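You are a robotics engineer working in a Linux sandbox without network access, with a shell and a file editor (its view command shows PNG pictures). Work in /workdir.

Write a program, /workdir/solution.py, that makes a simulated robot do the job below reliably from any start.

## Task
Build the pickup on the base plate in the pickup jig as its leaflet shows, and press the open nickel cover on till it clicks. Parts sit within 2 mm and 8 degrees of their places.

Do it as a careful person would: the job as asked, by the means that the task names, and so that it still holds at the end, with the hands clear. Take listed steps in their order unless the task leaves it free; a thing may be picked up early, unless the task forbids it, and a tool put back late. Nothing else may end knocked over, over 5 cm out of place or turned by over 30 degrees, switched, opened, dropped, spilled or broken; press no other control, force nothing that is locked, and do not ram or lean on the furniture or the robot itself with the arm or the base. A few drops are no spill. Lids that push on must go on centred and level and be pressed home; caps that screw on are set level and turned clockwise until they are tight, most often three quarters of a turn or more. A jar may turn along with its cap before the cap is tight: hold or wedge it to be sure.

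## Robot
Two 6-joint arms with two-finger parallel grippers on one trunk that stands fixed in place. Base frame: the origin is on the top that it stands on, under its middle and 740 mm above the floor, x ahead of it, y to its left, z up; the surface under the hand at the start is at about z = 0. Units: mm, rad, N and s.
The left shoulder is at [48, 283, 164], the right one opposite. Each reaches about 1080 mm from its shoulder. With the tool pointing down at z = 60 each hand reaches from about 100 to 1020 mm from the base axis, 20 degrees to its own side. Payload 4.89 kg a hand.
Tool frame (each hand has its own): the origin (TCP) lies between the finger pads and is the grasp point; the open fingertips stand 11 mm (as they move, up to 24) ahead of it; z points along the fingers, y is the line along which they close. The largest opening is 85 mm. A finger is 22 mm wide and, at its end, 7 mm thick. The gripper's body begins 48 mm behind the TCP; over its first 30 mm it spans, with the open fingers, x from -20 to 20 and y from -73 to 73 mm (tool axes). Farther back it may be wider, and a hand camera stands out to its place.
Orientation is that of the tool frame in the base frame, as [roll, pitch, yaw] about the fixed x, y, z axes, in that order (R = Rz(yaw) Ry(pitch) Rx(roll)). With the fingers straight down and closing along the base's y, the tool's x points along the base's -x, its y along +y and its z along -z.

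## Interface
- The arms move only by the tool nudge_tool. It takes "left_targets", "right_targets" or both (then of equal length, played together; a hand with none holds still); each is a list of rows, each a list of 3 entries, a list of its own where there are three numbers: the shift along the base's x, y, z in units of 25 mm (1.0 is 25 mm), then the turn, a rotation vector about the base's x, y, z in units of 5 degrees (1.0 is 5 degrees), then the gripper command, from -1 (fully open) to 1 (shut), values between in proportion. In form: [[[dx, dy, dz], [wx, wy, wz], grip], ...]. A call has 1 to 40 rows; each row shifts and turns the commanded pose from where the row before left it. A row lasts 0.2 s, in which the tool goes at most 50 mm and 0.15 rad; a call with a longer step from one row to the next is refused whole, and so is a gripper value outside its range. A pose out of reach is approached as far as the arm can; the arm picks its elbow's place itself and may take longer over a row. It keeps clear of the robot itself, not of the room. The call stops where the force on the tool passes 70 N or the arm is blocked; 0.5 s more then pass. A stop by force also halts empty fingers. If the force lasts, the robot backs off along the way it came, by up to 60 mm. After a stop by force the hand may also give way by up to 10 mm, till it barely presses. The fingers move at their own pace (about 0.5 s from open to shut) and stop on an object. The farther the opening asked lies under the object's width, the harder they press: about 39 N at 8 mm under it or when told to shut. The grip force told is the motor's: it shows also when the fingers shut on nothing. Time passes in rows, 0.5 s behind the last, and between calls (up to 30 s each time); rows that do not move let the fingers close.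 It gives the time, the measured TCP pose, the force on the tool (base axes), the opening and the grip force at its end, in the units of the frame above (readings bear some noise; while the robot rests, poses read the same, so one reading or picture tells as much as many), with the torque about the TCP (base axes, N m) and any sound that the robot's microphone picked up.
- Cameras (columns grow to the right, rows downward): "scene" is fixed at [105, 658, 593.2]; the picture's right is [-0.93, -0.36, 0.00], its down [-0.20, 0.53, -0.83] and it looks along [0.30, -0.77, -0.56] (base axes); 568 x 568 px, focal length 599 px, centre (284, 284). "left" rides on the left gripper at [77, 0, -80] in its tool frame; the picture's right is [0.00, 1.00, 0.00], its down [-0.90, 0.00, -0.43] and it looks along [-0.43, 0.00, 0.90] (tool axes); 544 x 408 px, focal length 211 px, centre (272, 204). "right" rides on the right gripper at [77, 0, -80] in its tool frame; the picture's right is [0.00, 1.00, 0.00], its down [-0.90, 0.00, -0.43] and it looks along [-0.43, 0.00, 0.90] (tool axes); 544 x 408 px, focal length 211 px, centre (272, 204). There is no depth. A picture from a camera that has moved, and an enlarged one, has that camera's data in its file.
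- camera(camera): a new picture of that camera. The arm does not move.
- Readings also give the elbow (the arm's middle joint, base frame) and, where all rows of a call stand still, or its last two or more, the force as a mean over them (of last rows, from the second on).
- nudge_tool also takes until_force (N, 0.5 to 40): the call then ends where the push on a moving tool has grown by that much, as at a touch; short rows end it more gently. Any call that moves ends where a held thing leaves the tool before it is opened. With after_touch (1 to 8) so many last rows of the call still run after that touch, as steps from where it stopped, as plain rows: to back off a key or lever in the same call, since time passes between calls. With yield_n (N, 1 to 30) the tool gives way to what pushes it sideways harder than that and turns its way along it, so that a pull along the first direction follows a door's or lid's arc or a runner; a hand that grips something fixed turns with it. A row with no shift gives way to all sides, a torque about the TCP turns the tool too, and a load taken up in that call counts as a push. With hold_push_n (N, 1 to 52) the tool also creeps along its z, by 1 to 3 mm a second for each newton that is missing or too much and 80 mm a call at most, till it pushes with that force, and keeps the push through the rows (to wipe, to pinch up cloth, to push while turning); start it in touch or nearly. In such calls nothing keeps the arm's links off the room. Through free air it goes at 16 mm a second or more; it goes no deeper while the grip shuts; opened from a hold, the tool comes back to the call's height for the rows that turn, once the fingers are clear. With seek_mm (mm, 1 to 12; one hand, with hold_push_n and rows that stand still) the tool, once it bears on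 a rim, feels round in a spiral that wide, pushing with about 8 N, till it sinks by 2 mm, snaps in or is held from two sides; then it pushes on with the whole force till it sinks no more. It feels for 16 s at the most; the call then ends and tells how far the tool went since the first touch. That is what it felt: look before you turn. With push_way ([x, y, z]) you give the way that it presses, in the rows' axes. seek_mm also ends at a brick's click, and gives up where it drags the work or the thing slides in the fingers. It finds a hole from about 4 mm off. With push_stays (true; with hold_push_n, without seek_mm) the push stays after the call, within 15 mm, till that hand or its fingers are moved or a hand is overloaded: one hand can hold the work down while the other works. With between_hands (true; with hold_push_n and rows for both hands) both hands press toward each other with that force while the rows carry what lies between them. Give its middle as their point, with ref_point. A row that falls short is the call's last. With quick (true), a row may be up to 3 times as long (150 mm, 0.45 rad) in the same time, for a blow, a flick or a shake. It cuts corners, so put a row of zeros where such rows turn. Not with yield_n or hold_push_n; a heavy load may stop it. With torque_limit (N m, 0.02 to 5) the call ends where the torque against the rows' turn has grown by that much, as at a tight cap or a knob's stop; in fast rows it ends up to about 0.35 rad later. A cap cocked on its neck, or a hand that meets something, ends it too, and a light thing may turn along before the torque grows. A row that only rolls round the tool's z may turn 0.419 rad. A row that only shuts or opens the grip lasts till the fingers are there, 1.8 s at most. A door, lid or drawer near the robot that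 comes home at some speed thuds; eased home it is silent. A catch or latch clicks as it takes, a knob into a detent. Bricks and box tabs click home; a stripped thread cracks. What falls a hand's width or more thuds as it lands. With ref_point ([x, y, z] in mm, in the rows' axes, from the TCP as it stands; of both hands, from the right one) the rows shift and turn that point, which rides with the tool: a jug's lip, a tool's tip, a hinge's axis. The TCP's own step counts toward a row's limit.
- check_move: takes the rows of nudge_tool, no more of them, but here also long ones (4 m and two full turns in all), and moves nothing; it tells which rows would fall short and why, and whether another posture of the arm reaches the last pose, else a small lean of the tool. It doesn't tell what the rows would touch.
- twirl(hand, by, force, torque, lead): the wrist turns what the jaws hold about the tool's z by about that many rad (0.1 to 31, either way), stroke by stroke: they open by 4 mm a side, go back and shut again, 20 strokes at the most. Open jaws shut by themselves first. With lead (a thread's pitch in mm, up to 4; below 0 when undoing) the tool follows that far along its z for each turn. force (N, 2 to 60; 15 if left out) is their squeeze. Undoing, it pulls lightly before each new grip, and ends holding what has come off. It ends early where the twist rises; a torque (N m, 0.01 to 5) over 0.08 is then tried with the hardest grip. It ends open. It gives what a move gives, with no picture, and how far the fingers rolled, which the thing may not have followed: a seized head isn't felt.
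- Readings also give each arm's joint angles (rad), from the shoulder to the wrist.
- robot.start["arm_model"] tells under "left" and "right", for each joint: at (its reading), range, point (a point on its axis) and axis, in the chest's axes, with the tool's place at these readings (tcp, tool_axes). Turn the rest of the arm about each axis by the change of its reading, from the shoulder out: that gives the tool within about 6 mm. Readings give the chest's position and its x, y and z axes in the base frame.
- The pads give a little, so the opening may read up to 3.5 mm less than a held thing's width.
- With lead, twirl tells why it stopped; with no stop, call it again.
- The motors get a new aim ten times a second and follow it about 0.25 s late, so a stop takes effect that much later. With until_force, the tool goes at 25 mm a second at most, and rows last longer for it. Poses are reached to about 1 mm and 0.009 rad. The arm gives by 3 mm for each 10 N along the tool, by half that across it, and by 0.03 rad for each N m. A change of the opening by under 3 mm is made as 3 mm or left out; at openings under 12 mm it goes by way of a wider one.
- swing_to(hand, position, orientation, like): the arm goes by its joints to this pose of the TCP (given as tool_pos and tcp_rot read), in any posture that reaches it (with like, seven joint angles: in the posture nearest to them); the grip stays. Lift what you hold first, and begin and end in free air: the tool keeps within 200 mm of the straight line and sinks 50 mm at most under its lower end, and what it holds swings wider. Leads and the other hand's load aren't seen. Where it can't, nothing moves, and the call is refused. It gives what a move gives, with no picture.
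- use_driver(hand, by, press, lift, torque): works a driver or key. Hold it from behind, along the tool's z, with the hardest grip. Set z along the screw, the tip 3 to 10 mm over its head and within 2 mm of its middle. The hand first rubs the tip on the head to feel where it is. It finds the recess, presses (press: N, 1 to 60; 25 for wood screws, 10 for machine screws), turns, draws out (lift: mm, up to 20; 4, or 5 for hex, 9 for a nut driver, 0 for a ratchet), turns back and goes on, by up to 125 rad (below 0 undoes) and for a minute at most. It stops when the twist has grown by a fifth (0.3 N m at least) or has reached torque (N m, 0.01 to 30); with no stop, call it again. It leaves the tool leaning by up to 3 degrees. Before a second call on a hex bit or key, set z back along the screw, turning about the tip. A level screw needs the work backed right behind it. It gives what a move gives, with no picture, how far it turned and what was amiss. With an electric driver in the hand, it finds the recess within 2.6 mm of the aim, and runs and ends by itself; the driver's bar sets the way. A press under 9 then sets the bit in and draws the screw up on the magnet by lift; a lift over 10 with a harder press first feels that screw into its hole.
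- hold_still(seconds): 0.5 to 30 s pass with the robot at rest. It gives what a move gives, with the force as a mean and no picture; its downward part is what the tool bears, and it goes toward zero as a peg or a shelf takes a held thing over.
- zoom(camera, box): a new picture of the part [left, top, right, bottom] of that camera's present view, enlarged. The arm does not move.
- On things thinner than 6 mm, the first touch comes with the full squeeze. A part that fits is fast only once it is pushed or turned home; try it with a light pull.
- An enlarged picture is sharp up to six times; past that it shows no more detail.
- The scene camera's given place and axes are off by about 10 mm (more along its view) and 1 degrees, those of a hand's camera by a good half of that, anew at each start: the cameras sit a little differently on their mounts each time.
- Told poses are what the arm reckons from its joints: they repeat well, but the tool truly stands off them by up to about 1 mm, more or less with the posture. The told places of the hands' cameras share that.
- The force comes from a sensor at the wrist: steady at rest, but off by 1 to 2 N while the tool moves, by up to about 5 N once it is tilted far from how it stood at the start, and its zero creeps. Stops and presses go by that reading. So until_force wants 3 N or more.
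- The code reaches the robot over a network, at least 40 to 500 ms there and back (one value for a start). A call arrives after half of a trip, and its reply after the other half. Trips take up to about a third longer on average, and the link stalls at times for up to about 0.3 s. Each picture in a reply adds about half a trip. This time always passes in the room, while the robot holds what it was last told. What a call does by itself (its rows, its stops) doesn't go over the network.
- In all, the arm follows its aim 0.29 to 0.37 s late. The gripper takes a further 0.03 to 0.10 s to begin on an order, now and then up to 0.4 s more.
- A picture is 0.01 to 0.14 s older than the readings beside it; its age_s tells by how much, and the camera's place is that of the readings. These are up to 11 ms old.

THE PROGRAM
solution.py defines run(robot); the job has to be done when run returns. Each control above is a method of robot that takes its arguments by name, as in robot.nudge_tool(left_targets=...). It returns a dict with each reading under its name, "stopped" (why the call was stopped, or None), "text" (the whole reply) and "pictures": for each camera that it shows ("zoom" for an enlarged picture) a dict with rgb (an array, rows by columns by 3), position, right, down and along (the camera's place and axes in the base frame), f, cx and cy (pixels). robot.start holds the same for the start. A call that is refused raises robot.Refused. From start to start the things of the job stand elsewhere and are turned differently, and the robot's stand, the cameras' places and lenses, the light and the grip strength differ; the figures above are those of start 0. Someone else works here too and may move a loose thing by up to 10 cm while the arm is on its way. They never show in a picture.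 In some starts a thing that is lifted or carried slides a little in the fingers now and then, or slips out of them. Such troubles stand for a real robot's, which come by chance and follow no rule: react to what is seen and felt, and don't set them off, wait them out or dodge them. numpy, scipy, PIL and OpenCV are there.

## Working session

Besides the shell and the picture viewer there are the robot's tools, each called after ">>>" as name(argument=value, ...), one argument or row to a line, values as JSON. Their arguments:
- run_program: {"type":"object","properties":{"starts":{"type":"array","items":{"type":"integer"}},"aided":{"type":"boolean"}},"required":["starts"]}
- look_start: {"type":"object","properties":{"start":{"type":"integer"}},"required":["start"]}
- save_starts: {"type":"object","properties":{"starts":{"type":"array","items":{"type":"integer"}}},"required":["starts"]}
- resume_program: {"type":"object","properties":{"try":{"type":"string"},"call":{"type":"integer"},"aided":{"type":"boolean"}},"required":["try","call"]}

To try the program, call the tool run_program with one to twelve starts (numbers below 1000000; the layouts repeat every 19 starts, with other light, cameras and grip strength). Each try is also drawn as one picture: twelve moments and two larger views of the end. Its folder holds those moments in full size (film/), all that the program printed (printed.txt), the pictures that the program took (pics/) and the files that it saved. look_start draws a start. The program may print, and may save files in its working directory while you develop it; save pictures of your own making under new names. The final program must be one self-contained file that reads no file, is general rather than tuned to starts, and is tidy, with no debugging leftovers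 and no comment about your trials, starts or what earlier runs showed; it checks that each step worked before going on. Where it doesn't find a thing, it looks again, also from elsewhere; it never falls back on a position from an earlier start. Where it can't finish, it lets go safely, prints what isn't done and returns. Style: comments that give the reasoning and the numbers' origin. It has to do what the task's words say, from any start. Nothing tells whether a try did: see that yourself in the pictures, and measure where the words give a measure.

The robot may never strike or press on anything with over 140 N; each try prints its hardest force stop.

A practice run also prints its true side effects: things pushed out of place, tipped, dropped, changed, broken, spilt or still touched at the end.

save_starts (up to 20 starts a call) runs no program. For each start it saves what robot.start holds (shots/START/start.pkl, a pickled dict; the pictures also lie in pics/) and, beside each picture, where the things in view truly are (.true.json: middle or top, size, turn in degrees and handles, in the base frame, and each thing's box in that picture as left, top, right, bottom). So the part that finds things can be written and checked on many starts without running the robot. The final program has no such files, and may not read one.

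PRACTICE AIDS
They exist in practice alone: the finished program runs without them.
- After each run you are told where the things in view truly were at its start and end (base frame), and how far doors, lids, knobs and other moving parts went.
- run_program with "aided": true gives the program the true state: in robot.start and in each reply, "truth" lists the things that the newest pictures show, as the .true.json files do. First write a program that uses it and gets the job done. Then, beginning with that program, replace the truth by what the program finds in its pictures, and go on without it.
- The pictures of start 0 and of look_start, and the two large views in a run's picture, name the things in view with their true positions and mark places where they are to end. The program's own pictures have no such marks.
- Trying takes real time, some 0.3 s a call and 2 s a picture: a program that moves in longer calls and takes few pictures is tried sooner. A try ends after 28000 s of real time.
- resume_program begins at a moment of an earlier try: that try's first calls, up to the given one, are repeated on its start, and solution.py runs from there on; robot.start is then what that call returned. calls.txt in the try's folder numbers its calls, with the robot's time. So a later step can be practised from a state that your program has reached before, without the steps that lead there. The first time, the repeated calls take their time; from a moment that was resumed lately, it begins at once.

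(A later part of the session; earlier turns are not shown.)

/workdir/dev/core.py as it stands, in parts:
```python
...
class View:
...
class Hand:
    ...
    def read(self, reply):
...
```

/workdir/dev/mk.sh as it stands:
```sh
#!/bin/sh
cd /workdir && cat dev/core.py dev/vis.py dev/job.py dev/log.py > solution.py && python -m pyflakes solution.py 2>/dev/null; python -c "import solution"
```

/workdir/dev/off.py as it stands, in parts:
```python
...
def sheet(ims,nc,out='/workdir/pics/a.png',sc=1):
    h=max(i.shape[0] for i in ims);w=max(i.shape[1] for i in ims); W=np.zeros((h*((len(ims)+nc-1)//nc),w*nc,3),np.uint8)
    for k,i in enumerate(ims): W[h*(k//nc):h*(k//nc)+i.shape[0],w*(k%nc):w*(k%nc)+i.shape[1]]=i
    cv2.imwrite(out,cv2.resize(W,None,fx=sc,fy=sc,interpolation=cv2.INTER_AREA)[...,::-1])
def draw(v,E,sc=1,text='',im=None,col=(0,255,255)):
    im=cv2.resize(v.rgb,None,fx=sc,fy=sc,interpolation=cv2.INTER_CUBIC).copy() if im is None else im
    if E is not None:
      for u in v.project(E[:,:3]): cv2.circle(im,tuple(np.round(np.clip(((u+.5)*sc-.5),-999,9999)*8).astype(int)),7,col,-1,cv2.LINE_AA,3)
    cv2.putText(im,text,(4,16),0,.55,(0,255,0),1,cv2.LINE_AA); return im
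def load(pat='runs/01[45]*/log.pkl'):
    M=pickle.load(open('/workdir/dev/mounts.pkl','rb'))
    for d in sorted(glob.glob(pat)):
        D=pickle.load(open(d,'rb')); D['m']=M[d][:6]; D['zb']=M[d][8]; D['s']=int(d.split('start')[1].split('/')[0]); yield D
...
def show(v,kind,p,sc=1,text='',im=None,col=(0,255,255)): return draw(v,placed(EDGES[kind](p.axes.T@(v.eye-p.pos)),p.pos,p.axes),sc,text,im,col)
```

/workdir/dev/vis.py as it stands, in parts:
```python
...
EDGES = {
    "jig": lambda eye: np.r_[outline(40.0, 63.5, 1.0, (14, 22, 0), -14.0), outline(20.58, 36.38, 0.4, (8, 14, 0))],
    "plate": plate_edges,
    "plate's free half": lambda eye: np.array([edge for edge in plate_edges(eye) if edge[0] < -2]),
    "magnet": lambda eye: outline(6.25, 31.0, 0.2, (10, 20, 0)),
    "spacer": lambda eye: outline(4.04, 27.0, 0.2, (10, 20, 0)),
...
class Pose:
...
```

>>> run_program(
  starts=[0,2,3],
)

```text
start 0: the program ran to its end; ended at 7 s after 5 calls; force stops 0; side effects: none; picture: runs/016_start0/film.png
truly, at the start (base frame, mm): bar magnet middle [306.0, 158.0, 16.0], turned -92.0 degrees; maple spacer middle [278.0, 150.0, 16.0], turned -90.0 degrees; maple spacer middle [362.0, 150.0, 16.0], turned -90.0 degrees; cream slug coil middle [454.0, -200.0, 6.0], turned -1.0 degrees; black screw coil middle [205.0, -15.0, 6.0], turned -102.0 degrees; pole slug middle [307.0, 235.0, 7.0], turned 97.0 degrees; open nickel cover middle [457.0, -32.0, 9.0], turned 16.0 degrees; pickup leaflet middle [629.0, 0.0, 133.0], turned -90.0 degrees; brass tuner washer middle [400.0, 340.0, 15.0], turned -90.0 degrees; brass tuner washer middle [400.0, 380.0, 15.0], turned -90.0 degrees; pickup base plate middle [341.0, -13.0, 24.0], turned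 -90.0 degrees; brass tuner washer middle [400.0, 420.0, 15.0], turned -90.0 degrees; ukulele tuner middle [319.0, 318.0, 21.0], turned -90.0 degrees; cracked bridge middle [355.0, -350.0, 8.0], turned -90.0 degrees; ukulele tuner middle [319.0, 368.0, 21.0], turned -90.0 degrees; brass tuner washer middle [400.0, 460.0, 15.0], turned -90.0 degrees
truly, at the end (base frame, mm): bar magnet middle [306.0, 158.0, 16.0], turned -92.0 degrees; maple spacer middle [278.0, 150.0, 16.0], turned -90.0 degrees; maple spacer middle [362.0, 150.0, 16.0], turned -90.0 degrees; cream slug coil middle [454.0, -200.0, 6.0], turned -1.0 degrees; black screw coil middle [205.0, -15.0, 6.0], turned -102.0 degrees; pole slug middle [250.0, 25.0, 7.0], turned -124.0 degrees; pole slug middle [307.0, 235.0, 7.0], turned 97.0 degrees; pole slug middle [268.0, -35.0, 7.0], turned 145.0 degrees; pole slug middle [439.0, -125.0, 7.0], turned 94.0 degrees; open nickel cover middle [457.0, -32.0, 9.0], turned 16.0 degrees; ukulele tuner middle [319.0, 318.0, 21.0], turned -90.0 degrees; brass thumb screw middle [320.0, -447.0, 62.0], turned -90.0 degrees; brass tuner washer middle [400.0, 340.0, 15.0], turned -90.0 degrees; tuner nut middle [250.0, 318.0, 3.0], turned -90.0 degrees; cracked bridge middle [355.0, -350.0, 8.0], turned -90.0 degrees; pickup base plate middle [341.0, -13.0, 24.0], turned -90.0 degrees
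~^^^^^^^^^^^^^^^^^^^^^^^^^^^^^^^^^^^^^^^^^^^^^^^^^^^^^^^^^^^^^^^^^^^^^^^^^^^^^^^^^^^^^^^^^^^^^^^^^^
  File "solution.py", line 390, in <lambda>
    self.hand, idle = sorted(self.hands, key=lambda h: abs(flat_distance(self.plate.pos, h.base) - 580) + (h.side == "right"))
                                                           ~~~~~~~~~~~~~^^^^^^^^^^^^^^^^^^^^^^^^
  File "solution.py", line 365, in flat_distance
    return np.linalg.norm(np.subtract(a, b)[..., :2], axis=-1)
                          ~~~~~~~~~~~^^^^^^
ValueError: operands could not be broadcast together with shapes (3,) (2,) 
 calls 5 t 4.6 retries 0

start 2: the program ran to its end; ended at 8 s after 5 calls; force stops 0; side effects: none; picture: runs/016_start2/film.png
truly, at the start (base frame, mm): bar magnet middle [327.0, 156.0, 16.0], turned -91.0 degrees; maple spacer middle [282.0, 151.0, 16.0], turned -91.0 degrees; maple spacer middle [362.0, 150.0, 16.0], turned -90.0 degrees; cream slug coil middle [200.0, -128.0, 6.0], turned 24.0 degrees; black screw coil middle [178.0, -225.0, 6.0], turned -91.0 degrees; open nickel cover middle [460.0, -135.0, 9.0], turned 89.0 degrees; pickup leaflet middle [614.0, 61.0, 133.0], turned -86.0 degrees; brass tuner washer middle [400.0, 340.0, 15.0], turned -90.0 degrees; brass tuner washer middle [400.0, 380.0, 15.0], turned -90.0 degrees; brass tuner washer middle [400.0, 420.0, 15.0], turned -90.0 degrees; ukulele tuner middle [319.0, 318.0, 21.0], turned -90.0 degrees; pickup base plate middle [341.0, -13.0, 24.0], turned -90.0 degrees; ukulele tuner middle [319.0, 368.0, 21.0], turned -90.0 degrees; cracked bridge middle [355.0, -350.0, 8.0], turned -90.0 degrees; brass tuner washer middle [400.0, 460.0, 15.0], turned -90.0 degrees;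 white bone nut middle [465.0, 475.0, 5.0], turned -90.0 degrees
truly, at the end (base frame, mm): bar magnet middle [327.0, 156.0, 16.0], turned -91.0 degrees; maple spacer middle [282.0, 151.0, 16.0], turned -91.0 degrees; maple spacer middle [362.0, 150.0, 16.0], turned -90.0 degrees; cream slug coil middle [200.0, -128.0, 6.0], turned 24.0 degrees; black screw coil middle [178.0, -225.0, 6.0], turned -91.0 degrees; pole slug middle [474.0, -76.0, 7.0], turned 27.0 degrees; pole slug middle [256.0, 26.0, 7.0], turned 12.0 degrees; pole slug middle [248.0, 56.0, 7.0], turned -68.0 degrees; pole slug middle [455.0, 105.0, 7.0], turned 155.0 degrees; pole slug middle [228.0, 32.0, 7.0], turned 114.0 degrees; pole slug middle [438.0, -60.0, 7.0], turned 34.0 degrees; open nickel cover middle [460.0, -135.0, 9.0], turned 89.0 degrees; ukulele tuner middle [319.0, 318.0, 21.0], turned -90.0 degrees; brass thumb screw middle [320.0, -447.0, 62.0], turned -90.0 degrees; brass tuner washer middle [400.0, 340.0, 15.0], turned -90.0 degrees; tuner nut middle [250.0, 318.0, 3.0], turned -90.0 degrees
~^^^^^^^^^^^^^^^^^^^^^^^^^^^^^^^^^^^^^^^^^^^^^^^^^^^^^^^^^^^^^^^^^^^^^^^^^^^^^^^^^^^^^^^^^^^^^^^^^^
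  File "solution.py", line 390, in <lambda>
    self.hand, idle = sorted(self.hands, key=lambda h: abs(flat_distance(self.plate.pos, h.base) - 580) + (h.side == "right"))
                                                           ~~~~~~~~~~~~~^^^^^^^^^^^^^^^^^^^^^^^^
  File "solution.py", line 365, in flat_distance
    return np.linalg.norm(np.subtract(a, b)[..., :2], axis=-1)
                          ~~~~~~~~~~~^^^^^^
ValueError: operands could not be broadcast together with shapes (3,) (2,) 
 calls 5 t 4.9 retries 0

start 3: the program ran to its end; ended at 8 s after 5 calls; force stops 0; side effects: none; picture: runs/016_start3/film.png
truly, at the start (base frame, mm): bar magnet middle [279.0, 205.0, 16.0], turned -90.0 degrees; maple spacer middle [228.0, 200.0, 16.0], turned -90.0 degrees; maple spacer middle [312.0, 200.0, 16.0], turned -90.0 degrees; cream slug coil middle [426.0, 158.0, 6.0], turned 102.0 degrees; black screw coil middle [146.0, 123.0, 6.0], turned -80.0 degrees; pole slug middle [371.0, 150.0, 7.0], turned -53.0 degrees; pole slug middle [408.0, 103.0, 7.0], turned 62.0 degrees; open nickel cover middle [152.0, -81.0, 9.0], turned 63.0 degrees; pickup leaflet middle [578.0, 84.0, 133.0], turned -91.0 degrees; tuner leaflet middle [579.0, 660.0, 133.0], turned -90.0 degrees; cracked bridge middle [305.0, -300.0, 8.0], turned -90.0 degrees; white bone nut middle [415.0, 525.0, 5.0], turned -90.0 degrees; brass thumb screw middle [270.0, -397.0, 62.0], turned -90.0 degrees; brass tuner washer middle [350.0, 390.0, 15.0], turned -90.0 degrees; brass tuner washer middle [350.0, 430.0, 15.0], turned -90.0 degrees; brass tuner washer middle [350.0, 470.0, 15.0], turned -90.0 degrees
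truly, at the end (base frame, mm): bar magnet middle [279.0, 205.0, 16.0], turned -90.0 degrees; maple spacer middle [228.0, 200.0, 16.0], turned -90.0 degrees; maple spacer middle [312.0, 200.0, 16.0], turned -90.0 degrees; cream slug coil middle [426.0, 158.0, 6.0], turned 102.0 degrees; black screw coil middle [146.0, 123.0, 6.0], turned -80.0 degrees; pole slug middle [371.0, 150.0, 7.0], turned -53.0 degrees; pole slug middle [371.0, -91.0, 7.0], turned -105.0 degrees; pole slug middle [408.0, 103.0, 7.0], turned 62.0 degrees; open nickel cover middle [152.0, -81.0, 9.0], turned 63.0 degrees; brass thumb screw middle [270.0, -397.0, 62.0], turned -90.0 degrees; cracked bridge middle [305.0, -300.0, 8.0], turned -90.0 degrees; pickup base plate middle [291.0, 37.0, 24.0], turned -90.0 degrees; pickup leaflet middle [578.0, 84.0, 133.0], turned -91.0 degrees; brass tuner washer middle [350.0, 390.0, 15.0], turned -90.0 degrees; ukulele tuner middle [269.0, 368.0, 21.0], turned -90.0 degrees; cover plate middle [270.0, -470.0, 66.0], turned -90.0 degrees
~^^^^^^^^^^^^^^^^^^^^^^^^^^^^^^^^^^^^^^^^^^^^^^^^^^^^^^^^^^^^^^^^^^^^^^^^^^^^^^^^^^^^^^^^^^^^^^^^^^
  File "solution.py", line 390, in <lambda>
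    self.hand, idle = sorted(self.hands, key=lambda h: abs(flat_distance(self.plate.pos, h.base) - 580) + (h.side == "right"))
                                                           ~~~~~~~~~~~~~^^^^^^^^^^^^^^^^^^^^^^^^
  File "solution.py", line 365, in flat_distance
    return np.linalg.norm(np.subtract(a, b)[..., :2], axis=-1)
                          ~~~~~~~~~~~^^^^^^
ValueError: operands could not be broadcast together with shapes (3,) (2,) 
 calls 5 t 5.8 retries 0
```

```bash
cd /workdir && sed -i 's/    return np.linalg.norm(np.subtract(a, b)\[..., :2\], axis=-1)/    return np.hypot(a[0] - b[0], a[1] - b[1])/' dev/job.py && dev/mk.sh
```

```text
(no output)
```

>>> run_program(
  starts=[0],
)

```text
start 0: the program ran to its end; ended at 651 s after 426 calls; force stops 0; side effects: none; picture: runs/017_start0/film.png
truly, at the start (base frame, mm): bar magnet middle [306.0, 158.0, 16.0], turned -92.0 degrees; maple spacer middle [278.0, 150.0, 16.0], turned -90.0 degrees; maple spacer middle [362.0, 150.0, 16.0], turned -90.0 degrees; cream slug coil middle [454.0, -200.0, 6.0], turned -1.0 degrees; black screw coil middle [205.0, -15.0, 6.0], turned -102.0 degrees; pole slug middle [307.0, 235.0, 7.0], turned 97.0 degrees; open nickel cover middle [457.0, -32.0, 9.0], turned 16.0 degrees; pickup leaflet middle [629.0, 0.0, 133.0], turned -90.0 degrees; brass tuner washer middle [400.0, 340.0, 15.0], turned -90.0 degrees; brass tuner washer middle [400.0, 380.0, 15.0], turned -90.0 degrees; pickup base plate middle [341.0, -13.0, 24.0], turned -90.0 degrees; brass tuner washer middle [400.0, 420.0, 15.0], turned -90.0 degrees; ukulele tuner middle [319.0, 318.0, 21.0], turned -90.0 degrees; cracked bridge middle [355.0, -350.0,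 8.0], turned -90.0 degrees; ukulele tuner middle [319.0, 368.0, 21.0], turned -90.0 degrees; brass tuner washer middle [400.0, 460.0, 15.0], turned -90.0 degrees
truly, at the end (base frame, mm): bar magnet middle [335.0, -1.0, 28.0], turned 90.0 degrees; maple spacer middle [347.0, 0.0, 28.0], turned -90.0 degrees; maple spacer middle [325.0, -1.0, 28.0], turned -90.0 degrees; cream slug coil middle [325.0, -2.0, 35.0], turned -90.0 degrees; black screw coil middle [343.0, -1.0, 35.0], turned -90.0 degrees; pole slug middle [325.0, 3.0, 38.0], turned -129.0 degrees; pole slug middle [325.0, 14.0, 38.0], turned 103.0 degrees; pole slug middle [325.0, -6.0, 38.0], turned 135.0 degrees; pole slug middle [325.0, 23.0, 38.0], turned 46.0 degrees; pole slug middle [325.0, -27.0, 38.0], turned -165.0 degrees; pole slug middle [325.0, -16.0, 38.0], turned 105.0 degrees; open nickel cover middle [335.0, -1.0, 35.0], turned 90.0 degrees; pickup base plate middle [341.0, -14.0, 24.0], turned -90.0 degrees; pickup leaflet middle [629.0, 0.0, 133.0], turned -90.0 degrees; ukulele tuner middle [319.0, 318.0, 21.0], turned -90.0 degrees; brass tuner washer middle [400.0, 340.0, 15.0], turned -90.0 degrees
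 calls 426 t 650.2 retries 1
```

```bash
cd /workdir
cut -c1-190 runs/017_start0/log.txt | head -150
```

```text
   5 find_jig [] -> P(334.00 -0.90 26.00 y-0.0 t0.0 s0.82)
  35 calibrate [] -> True
  35 > install [magnet [0 0 4] 3] t=54
  35  > survey [] t=54
  55  candidates [magnet] -> [P(305.20 157.82 18.01 y-4.0 t0.0 s0.90) P(570.20 112.82 18.01 y-12.0 t0.0 s0.70) P(573.20 126.82 18.01 y-12.0 t0.0 s0.69) P(266.20 161.82 18.01 y-0.0 t0.0 s0.69
  57   match magnet d[0.00 1.00 0.00] s0.96
  57  confirm [magnet P(305.20 157.82 18.01 y-4.0 t0.0 s0.90)] -> [P(305.20 158.82 18.01 y-2.5 t0.0 s0.96) V57]
  57  > take [magnet P(305.20 158.82 18.01 y-2.5 t0.0 s0.96) V57 0.00] t=90
  60   open_to [21.50] -> None at [304.50 158.60 95.40] F [0.10 -0.20 0.10] w 21.5 
  61   lower [[305.20 158.82 51.21]] -> 0.59 at [304.40 158.70 51.80] F [-0.30 0.20 0.70] w 21.5 
  62   match magnet d[0.30 0.30 0.00] s0.98 fit P(305.54 159.12 18.01 y-2.3 t0.0 s1.00)
  64   lower [[305.54 159.12 38.61]] -> -0.21 at [305.30 158.70 38.40] F [0.00 0.10 0.20] w 21.5 
  65   open_to [3.50] -> None at [305.30 158.70 38.30] F [0.10 0.10 0.40] w 12.5 
  66  > put [magnet [0 0 4] 3 False] t=106
  70   > check_hold [] t=115
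  71    match magnet d[0.60 -0.30 0.00] s0.77 fit P(335.98 -29.17 49.24 y0.5 t0.4 s0.71)
  72   match plate d[-0.30 -0.60 0.00] s0.62 fit P(335.08 0.33 26.01 y0.1 t0.0 s0.69)
  78    lower [[334.12 0.36 47.87] 6 0.70] -> 3.03 at [334.10 0.10 50.90] F [-0.20 0.70 0.90] w 12.5 STOP
  78   press [magnet 50.37 3] -> True
  79  open_to [20.50] -> None at [334.10 0.10 50.80] F [-0.10 0.50 0.40] w 20.5 
  80  > inspect [magnet [0 0 4]] t=129
  82   match magnet d[0.30 0.00 0.00] s0.90 fit P(335.28 0.17 30.01 y-0.0 t0.0 s0.80)
  82  inspect  -> P(335.28 0.17 30.01 y-0.0 t0.0 s0.80)
  82 > install [spacer [-12.60 0 4] 11 -10.00] t=130
  82  candidates [spacer] -> [P(361.20 150.82 18.01 y-0.0 t0.0 s0.95) P(277.20 150.82 18.01 y-0.0 t0.0 s0.95) P(559.20 -211.18 4.01 y80.0 t0.0 s0.71) P(559.20 211.82 4.01 y-80.0 t0.0 s0.70)]
  85   match spacer d[0.50 -0.50 0.00] s1.00
  85  confirm [spacer P(361.20 150.82 18.01 y-0.0 t0.0 s0.95)] -> [P(361.70 150.32 18.01 y-0.0 t0.0 s1.00) V85]
  85  > take [spacer P(361.70 150.32 18.01 y-0.0 t0.0 s1.00) V85 -10.00] t=142
  88   open_to [63.00] -> None at [351.90 150.00 95.40] F [-0.10 -0.30 0.20] w 63.5 
  89   lower [[351.70 150.32 47.20]] -> -0.10 at [352.20 150.10 47.10] F [0.20 0.30 0.30] w 63.5 
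  90   match spacer d[0.30 0.60 0.00] s0.99 fit P(362.17 150.87 18.01 y-0.0 t0.0 s1.00)
  92   lower [[352.17 150.87 33.60]] -> -0.30 at [352.40 151.00 33.30] F [-0.30 0.10 0.30] w 63.5 
  93   open_to [45.00] -> None at [352.40 151.10 33.30] F [-0.30 0.10 0.20] w 54.0 
  94  > put [spacer [-12.60 0 4] 11 False] t=156
  98   > check_hold [] t=162
  99    match spacer d[-0.30 0.30 0.00] s0.87 fit P(352.01 0.07 57.25 y0.5 t0.4 s0.82)
 100   match plate d[0.00 0.90 0.00] s0.88 fit P(335.02 1.08 26.01 y0.1 t0.0 s0.91)
 106    lower [[313.46 1.56 42.86] 6 0.70] -> 3.74 at [313.30 1.50 46.60] F [0.20 -0.20 1.80] w 54.0 STOP
 106   press [spacer 45.36 11] -> True
 107  open_to [59.50] -> None at [313.30 1.50 46.50] F [-0.10 -0.20 0.40] w 60.0 
 108  > inspect [spacer [-12.60 0 4]] t=178
 110   match spacer d[0.00 0.60 0.00] s0.98 fit P(322.51 1.78 30.01 y0.2 t0.0 s1.00)
 110  inspect  -> P(322.51 1.78 30.01 y0.2 t0.0 s1.00)
 110 > install [spacer [12.60 0 4] 11 10.00] t=179
 113   match spacer d[0.50 0.00 0.00] s1.00
 113  confirm [spacer P(277.20 150.82 18.01 y-0.0 t0.0 s0.95)] -> [P(277.70 150.82 18.01 y-0.0 t0.0 s1.00) V113]
 113  > take [spacer P(277.70 150.82 18.01 y-0.0 t0.0 s1.00) V113 10.00] t=183
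 116   open_to [63.00] -> None at [287.20 151.10 95.10] F [-0.10 0.20 0.30] w 62.8 
 117   lower [[287.70 150.82 47.20]] -> -0.20 at [287.60 150.80 47.00] F [-0.20 0.30 0.40] w 62.8 
 118   match spacer d[0.60 0.30 0.00] s0.99 fit P(278.27 151.01 18.01 y0.2 t0.0 s1.00)
 120   lower [[288.27 151.04 33.60]] -> 0.30 at [288.90 151.00 33.90] F [-0.20 0.20 0.60] w 62.8 
 121   open_to [45.00] -> None at [288.80 150.90 33.80] F [-0.10 0.00 0.00] w 54.0 
 122  > put [spacer [12.60 0 4] 11 False] t=198
 126   > check_hold [] t=204
 127    match spacer d[0.00 0.00 0.00] s0.97 fit P(377.82 0.93 56.82 y0.3 t0.2 s0.83)
 128   match plate d[0.30 0.60 0.00] s0.81 fit P(335.37 1.88 26.01 y-0.2 t0.0 s0.86)
 132    lower [[358.21 1.66 43.39] 6 0.70] -> 2.51 at [358.10 1.40 45.90] F [-0.30 0.50 1.40] w 54.0 STOP
 132   press [spacer 45.89 11] -> True
 133  open_to [59.50] -> None at [358.10 1.40 45.90] F [-0.30 0.50 0.20] w 60.0 
 134  > inspect [spacer [12.60 0 4]] t=218
 136   match spacer d[-0.30 -0.30 0.00] s0.99 fit P(347.89 1.67 30.01 y-0.4 t0.0 s0.88)
 136  inspect  -> P(347.89 1.67 30.01 y-0.4 t0.0 s0.88)
 136 > install [black coil [9 0 15] 7] t=220
 136  candidates [black coil] -> [P(453.20 -199.18 11.01 y88.0 t0.0 s0.95) P(204.20 -14.18 11.01 y-12.0 t0.0 s0.91)]
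 139   match black coil d[0.50 -0.50 0.00] s0.97
 139  confirm [black coil P(453.20 -199.18 11.01 y88.0 t0.0 s0.95)] -> None
 141   match black coil d[0.50 0.00 0.00] s0.85
 141  confirm [black coil P(204.20 -14.18 11.01 y-12.0 t0.0 s0.91)] -> [P(204.70 -14.18 11.01 y-12.0 t0.0 s0.85) V141]
 141  > take [black coil P(204.70 -14.18 11.01 y-12.0 t0.0 s0.85) V141 0.00] t=230
 144   open_to [77.00] -> None at [205.60 -14.10 95.50] F [0.10 0.40 0.30] w 76.8 
 145   lower [[204.70 -14.18 36.86]] -> 0.54 at [205.70 -14.50 37.40] F [-0.70 0.70 0.10] w 76.8 
 146   match black coil d[0.90 0.30 0.00] s0.92 fit P(205.68 -13.92 11.01 y-11.5 t0.0 s0.99)
 148   lower [[205.68 -13.92 18.86]] -> -0.86 at [205.10 -14.20 18.00] F [-0.10 0.10 0.20] w 76.8 
 149   open_to [59.00] -> None at [205.10 -14.20 18.40] F [-0.40 0.40 0.90] w 67.5 
 150  > put [black coil [9 0 15] 7 False] t=246
 154   > check_hold [] t=252
 155    match black coil d[-0.30 0.30 0.00] s0.87 fit P(374.31 2.24 64.62 y-0.3 t0.4 s0.94)
 156   match plate d[-0.30 -0.60 0.00] s0.84 fit P(335.40 1.42 26.01 y-0.2 t0.0 s0.78)
 162    lower [[344.03 1.36 45.89] 6 0.70] -> 2.61 at [344.20 1.40 48.50] F [-0.20 0.00 1.60] w 67.5 STOP
 162   press [black coil 48.39 7] -> True
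 163  open_to [75.50] -> None at [344.10 1.40 48.40] F [-0.40 0.30 0.00] w 76.5 
 164  > inspect [black coil [9 0 15]] t=268
 166   match black coil d[0.00 0.30 0.00] s0.92 fit P(344.40 1.58 41.01 y-0.4 t0.0 s0.90)
 166  inspect  -> P(344.40 1.58 41.01 y-0.4 t0.0 s0.90)
 166 > install [cream coil [-9 0 15] 7] t=269
 166  candidates [cream coil] -> [P(453.20 -199.18 11.01 y88.0 t0.0 s0.95) P(204.20 -14.18 11.01 y-12.0 t0.0 s0.90)]
 168   match cream coil d[0.00 0.00 0.00] s0.97
 168  confirm [cream coil P(453.20 -199.18 11.01 y88.0 t0.0 s0.95)] -> [P(453.20 -199.18 11.01 y88.0 t0.0 s0.97) V168]
 168  > take [cream coil P(453.20 -199.18 11.01 y88.0 t0.0 s0.97) V168 0.00] t=276
 171   open_to [77.00] -> None at [453.30 -198.60 95.10] F [0.00 0.40 0.10] w 76.5 
 172   lower [[453.20 -199.18 36.86]] -> -0.56 at [453.20 -198.70 36.30] F [-0.30 -0.30 0.40] w 76.5 
 173   match cream coil d[0.30 0.30 0.00] s0.96 fit P(453.61 -198.81 11.01 y88.9 t0.0 s0.99)
 175   lower [[453.61 -198.81 18.86]] -> -0.96 at [454.00 -198.60 17.90] F [-0.40 -0.10 0.40] w 76.5 
 176   open_to [59.00] -> None at [454.00 -198.70 18.20] F [0.10 0.20 0.60] w 67.5 
 177  > put [cream coil [-9 0 15] 7 True] t=293
 181   > check_hold [] t=300
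 182    match cream coil d[0.60 0.30 0.00] s0.95 fit P(356.62 2.10 64.31 y-0.5 t0.1 s0.94)
 183   match plate's free half d[0.00 0.00 0.00] s0.91 fit P(335.53 1.49 26.01 y-0.2 t0.0 s0.88)
 187    lower [[325.96 1.47 45.70] 6 0.70] -> 2.70 at [325.90 1.70 48.40] F [-0.60 -0.20 1.60] w 67.5 STOP
 187   press [cream coil 48.20 7] -> True
 188  open_to [75.50] -> None at [325.90 1.80 48.30] F [-0.30 0.30 0.30] w 76.5 
 189  > inspect [cream coil [-9 0 15]] t=313
 191   match cream coil d[-0.30 0.30 0.00] s0.98 fit P(326.33 1.77 41.01 y-0.2 t0.0 s0.96)
 191  inspect  -> P(326.33 1.77 41.01 y-0.2 t0.0 s0.96)
 191 > install [slug [0 -25.00 3] 11 6.00] t=314
 191  candidates [slug] -> [P(505.70 -126.18 14.01 y-0.0 t0.0 s0.92) P(438.70 -124.18 14.01 y-0.0 t0.0 s0.90) P(268.20 -34.18 14.01 y-0.0 t0.0 s0.89) P(249.70 26.32 14.01 y-0.0 t0.0 s0.84) P
 194   match slug d[0.25 0.00 0.00] s0.97
 194  confirm [slug P(505.70 -126.18 14.01 y-0.0 t0.0 s0.92)] -> [P(505.95 -126.18 14.01 y-0.0 t0.0 s0.97) V193]
 194  > take [slug P(505.95 -126.18 14.01 y-0.0 t0.0 s0.97) V193 6.00] t=321
 197   open_to [13.88] -> None at [511.60 -127.90 95.60] F [-0.30 0.10 0.30] w 14.0 
 198   lower [[511.75 -127.73 47.10]] -> -0.20 at [511.80 -128.00 46.90] F [-0.10 0.20 0.10] w 14.0 
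 199   match slug d[0.75 0.30 0.00] s0.90 fit P(506.63 -125.84 14.01 y-0.0 t0.0 s0.93)
 201   lower [[512.43 -127.39 32.60]] -> 0.40 at [512.60 -127.80 33.00] F [-0.30 -0.10 0.40] w 14.0 
 202   open_to [-4.12] -> None at [512.60 -127.80 33.10] F [-0.50 -0.10 0.90] w 4.8 
 203  > put [slug [0 -25.00 3] 11 False] t=336
 207   > check_hold [] t=341
 208    match slug d[0.30 0.15 0.00] s0.54 fit P(356.33 -22.72 70.91 y-0.3 t0.0 s0.41)
 209   match cream coil d[0.00 0.30 0.00] s0.98 fit P(326.47 2.10 41.01 y-0.2 t0.0 s0.94)
 214    lower [[332.63 -23.02 69.60] 5 0.60] -> 0.20 at [332.60 -22.70 69.80] F [-0.60 0.00 0.30] w 4.8 
 214   press [slug 63.10 11] -> True
 215  open_to [12.80] -> None at [332.60 -22.80 69.80] F [-0.60 -0.10 0.20] w 12.8 
 216  > inspect [slug [0 -25.00 3]] t=354
 218   match slug top d[-0.30 0.15 0.00] s0.81 fit P(326.12 -22.72 44.01 y-0.2 t0.0 s0.89)
 218  inspect  -> P(326.12 -22.72 44.01 y-0.2 t0.0 s0.89)
 218 > install [slug [0 -15.00 3] 11 6.00] t=356
 221   match slug d[0.25 0.00 0.00] s0.95
 221  confirm [slug P(438.70 -124.18 14.01 y-0.0 t0.0 s0.90)] -> [P(438.95 -124.18 14.01 y-0.0 t0.0 s0.95) V220]
 221  > take [slug P(438.95 -124.18 14.01 y-0.0 t0.0 s0.95) V220 6.00] t=359
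 224   open_to [13.88] -> None at [445.00 -124.70 95.00] F [-0.40 0.10 0.40] w 12.8 
 225   lower [[444.95 -124.18 47.10]] -> 0.20 at [445.20 -124.70 47.30] F [-0.40 0.30 0.40] w 12.8 
 226   match slug d[0.75 0.30 0.00] s0.93 fit P(439.65 -123.90 14.01 y-0.0 t0.0 s0.95)
 228   lower [[445.65 -123.90 32.60]] -> 0.30 at [445.70 -123.60 32.90] F [-0.40 0.20 0.10] w 12.8 
 229   open_to [-4.12] -> None at [445.70 -123.60 33.00] F [-0.30 0.00 0.30] w 4.8 
 230  > put [slug [0 -15.00 3] 11 False] t=373
 234   > check_hold [] t=378
 235    match slug d[0.15 0.00 0.00] s0.48 fit P(356.14 -13.54 70.71 y0.1 t0.0 s0.43)
 236   match cream coil d[0.00 0.00 0.00] s0.93 fit P(326.34 2.04 41.01 y-0.2 t0.0 s0.90)
 240    lower [[332.57 -12.87 69.50] 5 0.60] -> -1.00 at [332.30 -13.30 68.50] F [0.00 0.00 0.20] w 4.8 
 240   press [slug 63.00 11] -> True
 241  open_to [12.80] -> None at [332.30 -13.20 68.80] F [-0.10 -0.20 0.70] w 12.8 
 242  > inspect [slug [0 -15.00 3]] t=390
 244   match slug top d[0.00 -2.25 0.00] s0.87 fit P(326.25 -15.21 44.01 y-0.2 t0.0 s0.88)
 244  inspect  -> P(326.25 -15.21 44.01 y-0.2 t0.0 s0.88)
 244 > install [slug [0 -5.00 3] 11 6.00] t=391
 247   match slug d[-0.25 0.00 0.00] s0.94
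 247  confirm [slug P(268.20 -34.18 14.01 y-0.0 t0.0 s0.89)] -> [P(267.95 -34.18 14.01 y-0.0 t0.0 s0.94) V246]
 247  > take [slug P(267.95 -34.18 14.01 y-0.0 t0.0 s0.94) V246 6.00] t=394
 250   open_to [13.88] -> None at [273.60 -33.80 95.40] F [0.10 0.00 0.30] w 12.8 
 251   lower [[273.95 -34.18 47.10]] -> -0.20 at [273.80 -33.90 46.90] F [-0.40 0.10 0.00] w 12.8 
 252   match slug d[0.60 0.30 0.00] s0.94 fit P(268.60 -33.88 14.01 y-0.0 t0.0 s0.96)
```

View /workdir/runs/017_start0/film.png

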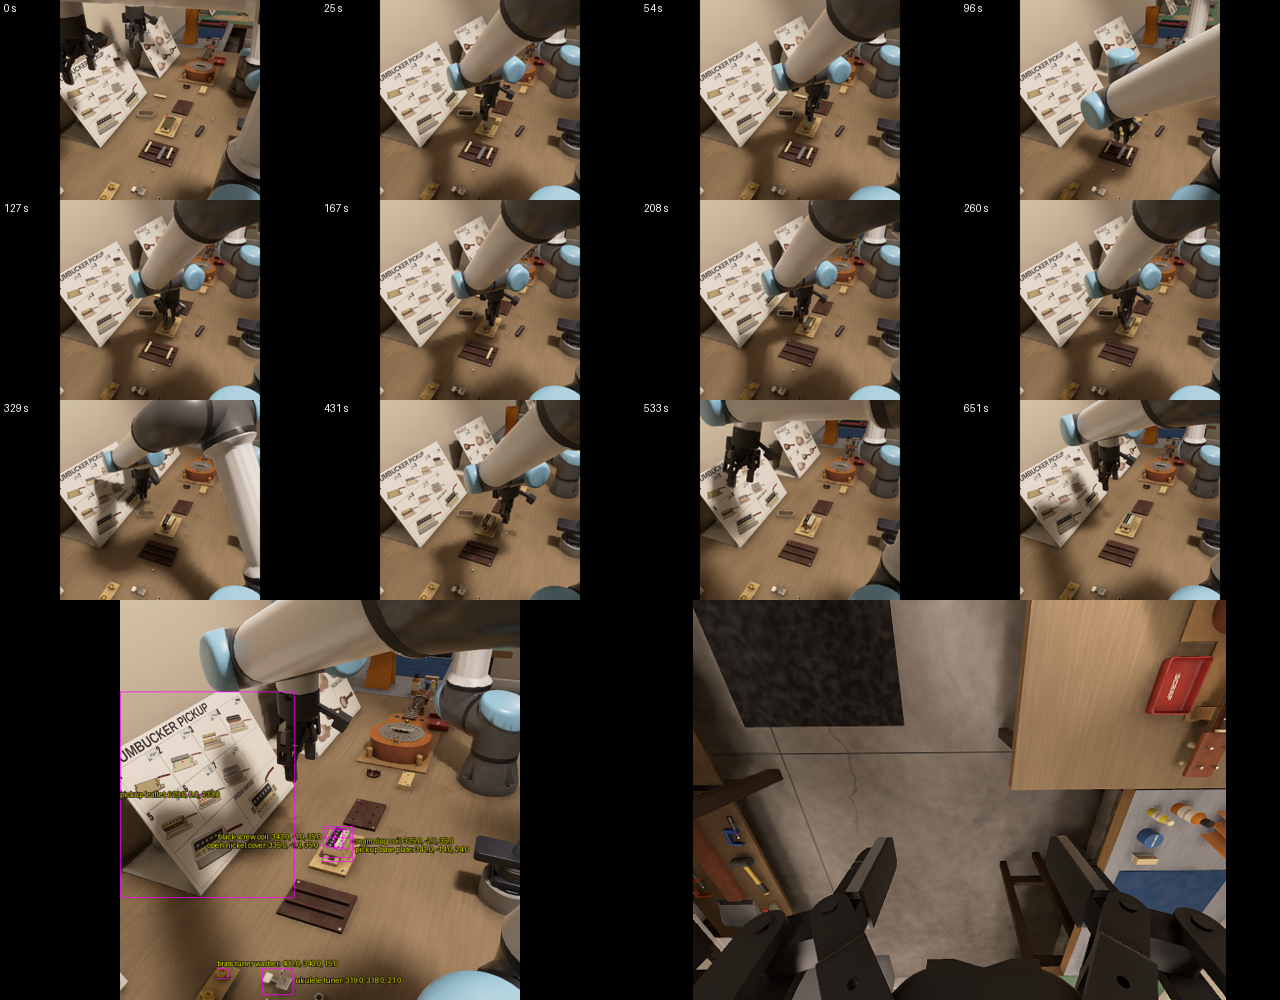

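```bash
cd /workdir && grep -v -e 'confirm' -e '> ' -e 'open_to .13' runs/017_start0/log.txt | sed -n '105,400p' | grep -v -e 'match slug d.*s0.9' | cut -c1-170; grep -n -e 'snap' -e 'click' runs/017_start0/calls.txt
```

```text
(no output)
```

```bash
cd /workdir && cat >> dev/off.py <<'E'
class Run:
    def __init__(s,d):
        s.d='/workdir/runs/'+d; s.ev=pickle.load(open(s.d+'/ev.pkl','rb')); s.meta={e[1]:e[2] for e in s.ev if e[0]=='view'}
        s.log=open(s.d+'/log.txt').read().split('\n')
    def view(s,n):
        f=glob.glob(s.d+'/pics/%03d_*.png'%n)[0]; m=s.meta[n]
        v=View(dict(m,rgb=cv2.imread(f)[...,::-1].copy()),m['mount']); v.tool=m['tool']; v.n=n; return v
    def pic(s,n,marks=True):
        v=s.view(n); im=draw(v,None,1,'%s:%d'%(s.d.split('/')[-1],n))
        for e in s.ev:
            if marks and e[0]=='fit' and n in e[1] and e[2] in EDGES: show(v,e[2],Pose(e[3],e[4]),1,'',im)
        return im
E
cat > dev/pv.py <<'E'
# pv.py ncols scale run:n,n,n ...   (prefix '-' on run for no marks)
import sys
exec(open('/workdir/dev/off.py').read())
ims=[]
for a in sys.argv[3:]:
    d,ns=a.split(':'); R=Run(d.lstrip('-')); ims+=[R.pic(int(n),d[0]!='-') for n in ns.split(',')]
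sheet(ims,int(sys.argv[1]),sc=float(sys.argv[2]))
E
python dev/pv.py 4 .62 017_start0:71,72,99,110,136,155,166,191,208,218,235,244; ls runs/017_start0/pics | tail -12
```

```text
441_zoom.json
441_zoom.png
446_zoom.json
446_zoom.png
455_zoom.json
455_zoom.png
456_zoom.json
456_zoom.png
468_zoom.json
468_zoom.png
471_zoom.json
471_zoom.pngTraceback (most recent call last):
  File "/workdir/dev/pv.py", line 6, in <module>
    d,ns=a.split(':'); R=Run(d.lstrip('-')); ims+=[R.pic(int(n),d[0]!='-') for n in ns.split(',')]
                                                   ~~~~~^^^^^^^^^^^^^^^^^^
  File "<string>", line 33, in pic
  File "<string>", line 30, in view
IndexError: list index out of range
```

View /workdir/pics/a.png

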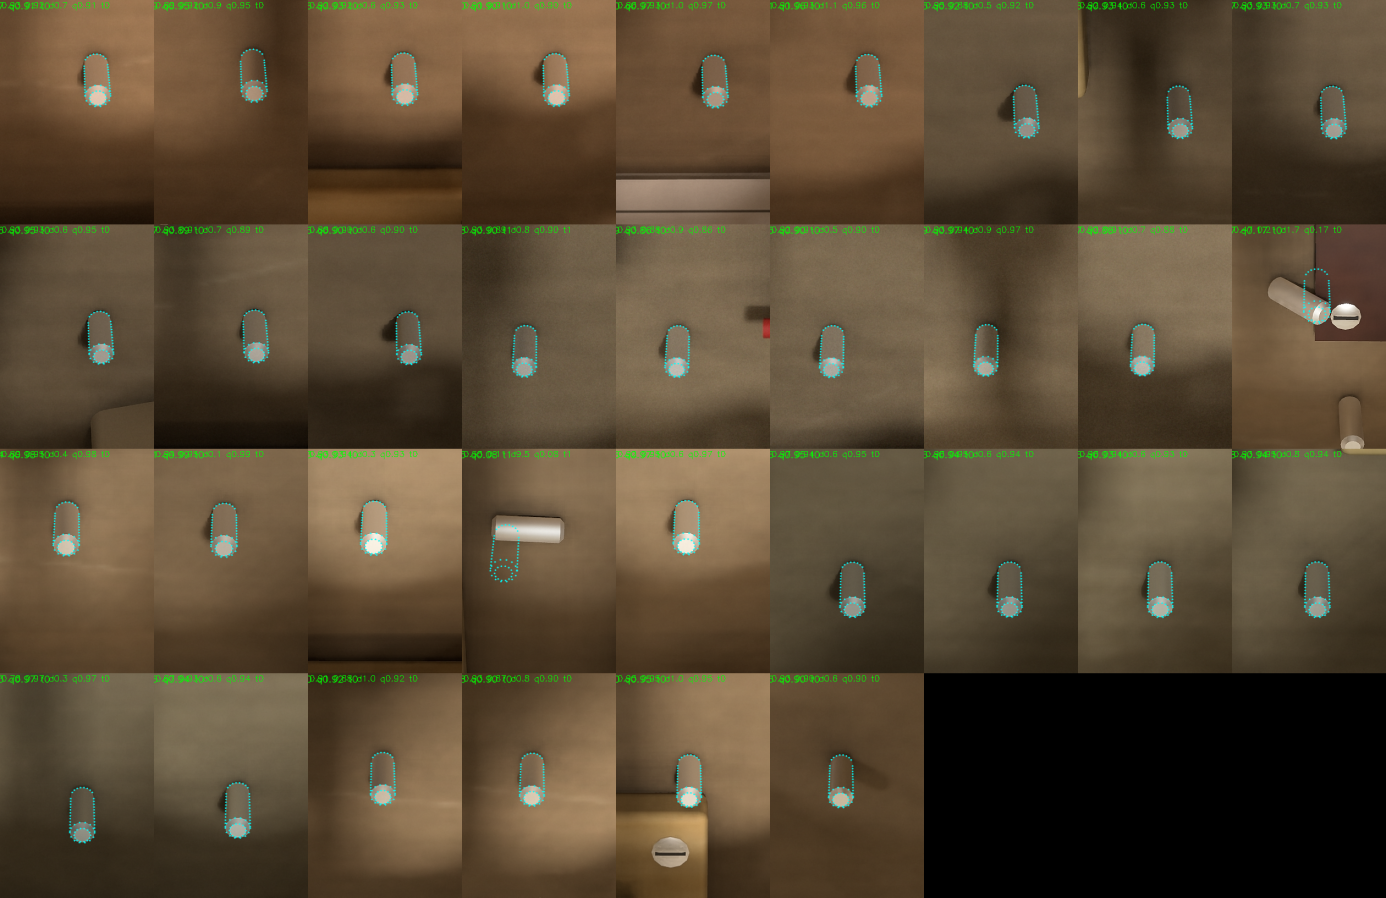

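```bash
cd /workdir && python - <<'E'
s=open('dev/off.py').read()
s=s.replace("f=glob.glob(s.d+'/pics/%03d_*.png'%n)[0]","f=sorted((f for f in glob.glob(s.d+'/pics/*.png') if '/000_' not in f),key=lambda f:int(f.split('/')[-1].split('_')[0]))[sorted(s.meta).index(n)]")
open('dev/off.py','w').write(s)
E
sed -n '150,400p' runs/017_start0/log.txt | grep -v -e 'confirm' -e '> take' -e '> put' -e '> check' -e '> insp' -e 'open_to' -e 'match slug d.*s0.9' -e 'lower .*]] ' -e ' inspect ' -e press| cut -c1-170; python dev/pv.py 4 .62 017_start0:71,72,99,110,136,155,166,191,208,218,235,244
```

```text
 261    match slug d[0.45 0.00 0.00] s0.44 fit P(356.54 -2.93 71.42 y-0.4 t0.6 s0.41)
 262   match cream coil d[-0.60 -1.50 0.00] s0.92 fit P(325.81 0.45 41.01 y-0.0 t0.0 s0.87)
 266    lower [[331.35 -4.61 69.28] 5 0.60] -> 0.12 at [331.30 -4.20 69.40] F [-0.30 0.20 0.20] w 4.8 
 270   match slug top d[0.00 -0.30 0.00] s0.85 fit P(325.87 -4.83 44.01 y-0.0 t0.0 s0.97)
 270 > install [slug [0 5.00 3] 11 6.00] t=426
 287    match slug d[0.45 -0.15 0.00] s0.45 fit P(356.28 5.26 71.28 y0.0 t0.3 s0.45)
 288   match cream coil d[0.00 0.00 0.00] s0.84 fit P(325.84 0.37 41.01 y-0.0 t0.0 s0.81)
 292    lower [[330.92 5.79 69.31] 5 0.60] -> 0.59 at [330.90 6.10 69.90] F [-0.20 0.40 0.60] w 4.8 
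 296   match slug top d[0.75 0.00 0.00] s0.84 fit P(326.62 5.46 44.01 y-0.0 t0.0 s0.87)
 296 > install [slug [0 15.00 3] 11 6.00] t=461
 299   match slug d[0.75 -1.25 0.00] s0.09
 302   match slug d[0.50 0.25 0.00] s0.63
 305   match slug d[1.50 1.75 0.00] s0.07
 322    match slug d[0.30 0.15 0.00] s0.58 fit P(355.95 15.64 71.39 y-0.2 t0.1 s0.70)
 323   match cream coil d[-0.30 -0.30 0.00] s0.80 fit P(325.92 0.32 41.01 y-0.0 t0.0 s0.83)
 327    lower [[332.26 15.37 69.70] 5 0.60] -> 0.20 at [332.40 15.80 69.90] F [-0.20 0.10 0.60] w 4.8 
 331   match slug top d[-0.15 -0.30 0.00] s0.78 fit P(325.78 15.24 44.01 y-0.0 t0.0 s0.89)
 331 > install [slug [0 25.00 3] 11 6.00] t=505
 334   match slug d[0.25 -3.25 0.00] s0.09
 337   match slug d[-1.00 -2.75 0.00] s0.11
 340   match slug d[0.50 0.75 0.00] s0.57
 343   match slug d[0.00 0.25 0.00] s0.72
 347   X take Retry('blocked')
 347  > survey [] t=522
 367  candidates [slug] -> [P(304.03 11.99 14.01 y-0.0 t0.0 s0.81) P(172.53 -100.51 14.01 y-0.0 t0.0 s0.80) P(339.53 -120.51 14.01 y-0.0 t0.0 s0.75) P(306.53 330.99 14.01
 370   match slug d[0.25 0.50 0.00] s0.65
 373   match slug d[-4.75 2.00 0.00] s0.89
 387    match slug d[0.15 0.15 0.00] s0.53 fit P(355.74 24.40 71.29 y0.1 t0.2 s0.38)
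 388   match cream coil d[-0.90 0.00 0.00] s0.78 fit P(325.13 0.20 41.01 y0.1 t0.0 s0.74)
 391    lower [[331.29 25.23 68.63] 5 0.60] -> 0.17 at [331.20 25.50 68.80] F [0.10 0.40 0.70] w 4.8 
 395   match slug top d[0.60 -1.35 0.00] s0.81 fit P(325.75 23.99 44.01 y0.1 t0.0 s0.82)
 395 > install [cover [0 0 17.60] 18] t=589
 395  candidates [cover] -> [P(456.53 -32.51 17.11 y-76.0 t0.0 s0.97)]
 397   match cover d[0.50 0.00 0.00] s0.99
 402   match cover d[0.30 0.00 0.00] s0.95 fit P(457.57 -32.37 17.11 y-74.4 t0.0 s0.76)
 411    match cover d[0.90 0.00 0.00] s0.88 fit P(366.23 1.37 78.22 y0.2 t0.2 s0.81)
 412   match plate's free half d[-0.30 -1.80 0.00] s0.59 fit P(334.92 0.07 26.01 y0.1 t0.0 s0.64)
 418    lower [[334.10 0.43 45.09] 6 0.70] -> 2.91 at [334.30 -0.20 48.00] F [-0.10 0.10 1.60] w 72.8 STOP
 419     !! snap None
 419    lower [[334.14 0.24 33.56] 28 0.70] -> 8.94 at [335.30 -0.10 42.50] F [-1.90 5.80 24.20] w 72.8 
 423   match cover d[0.00 0.00 0.00] s0.92 fit P(335.07 -0.06 43.61 y0.3 t0.0 s0.92)
 426 END t=650  mount [ 2.45  2.75 -3.68  7.33  4.2  -0.84] P(334.92 0.07 26.01 y0.1 t0.0 s0.64)
```

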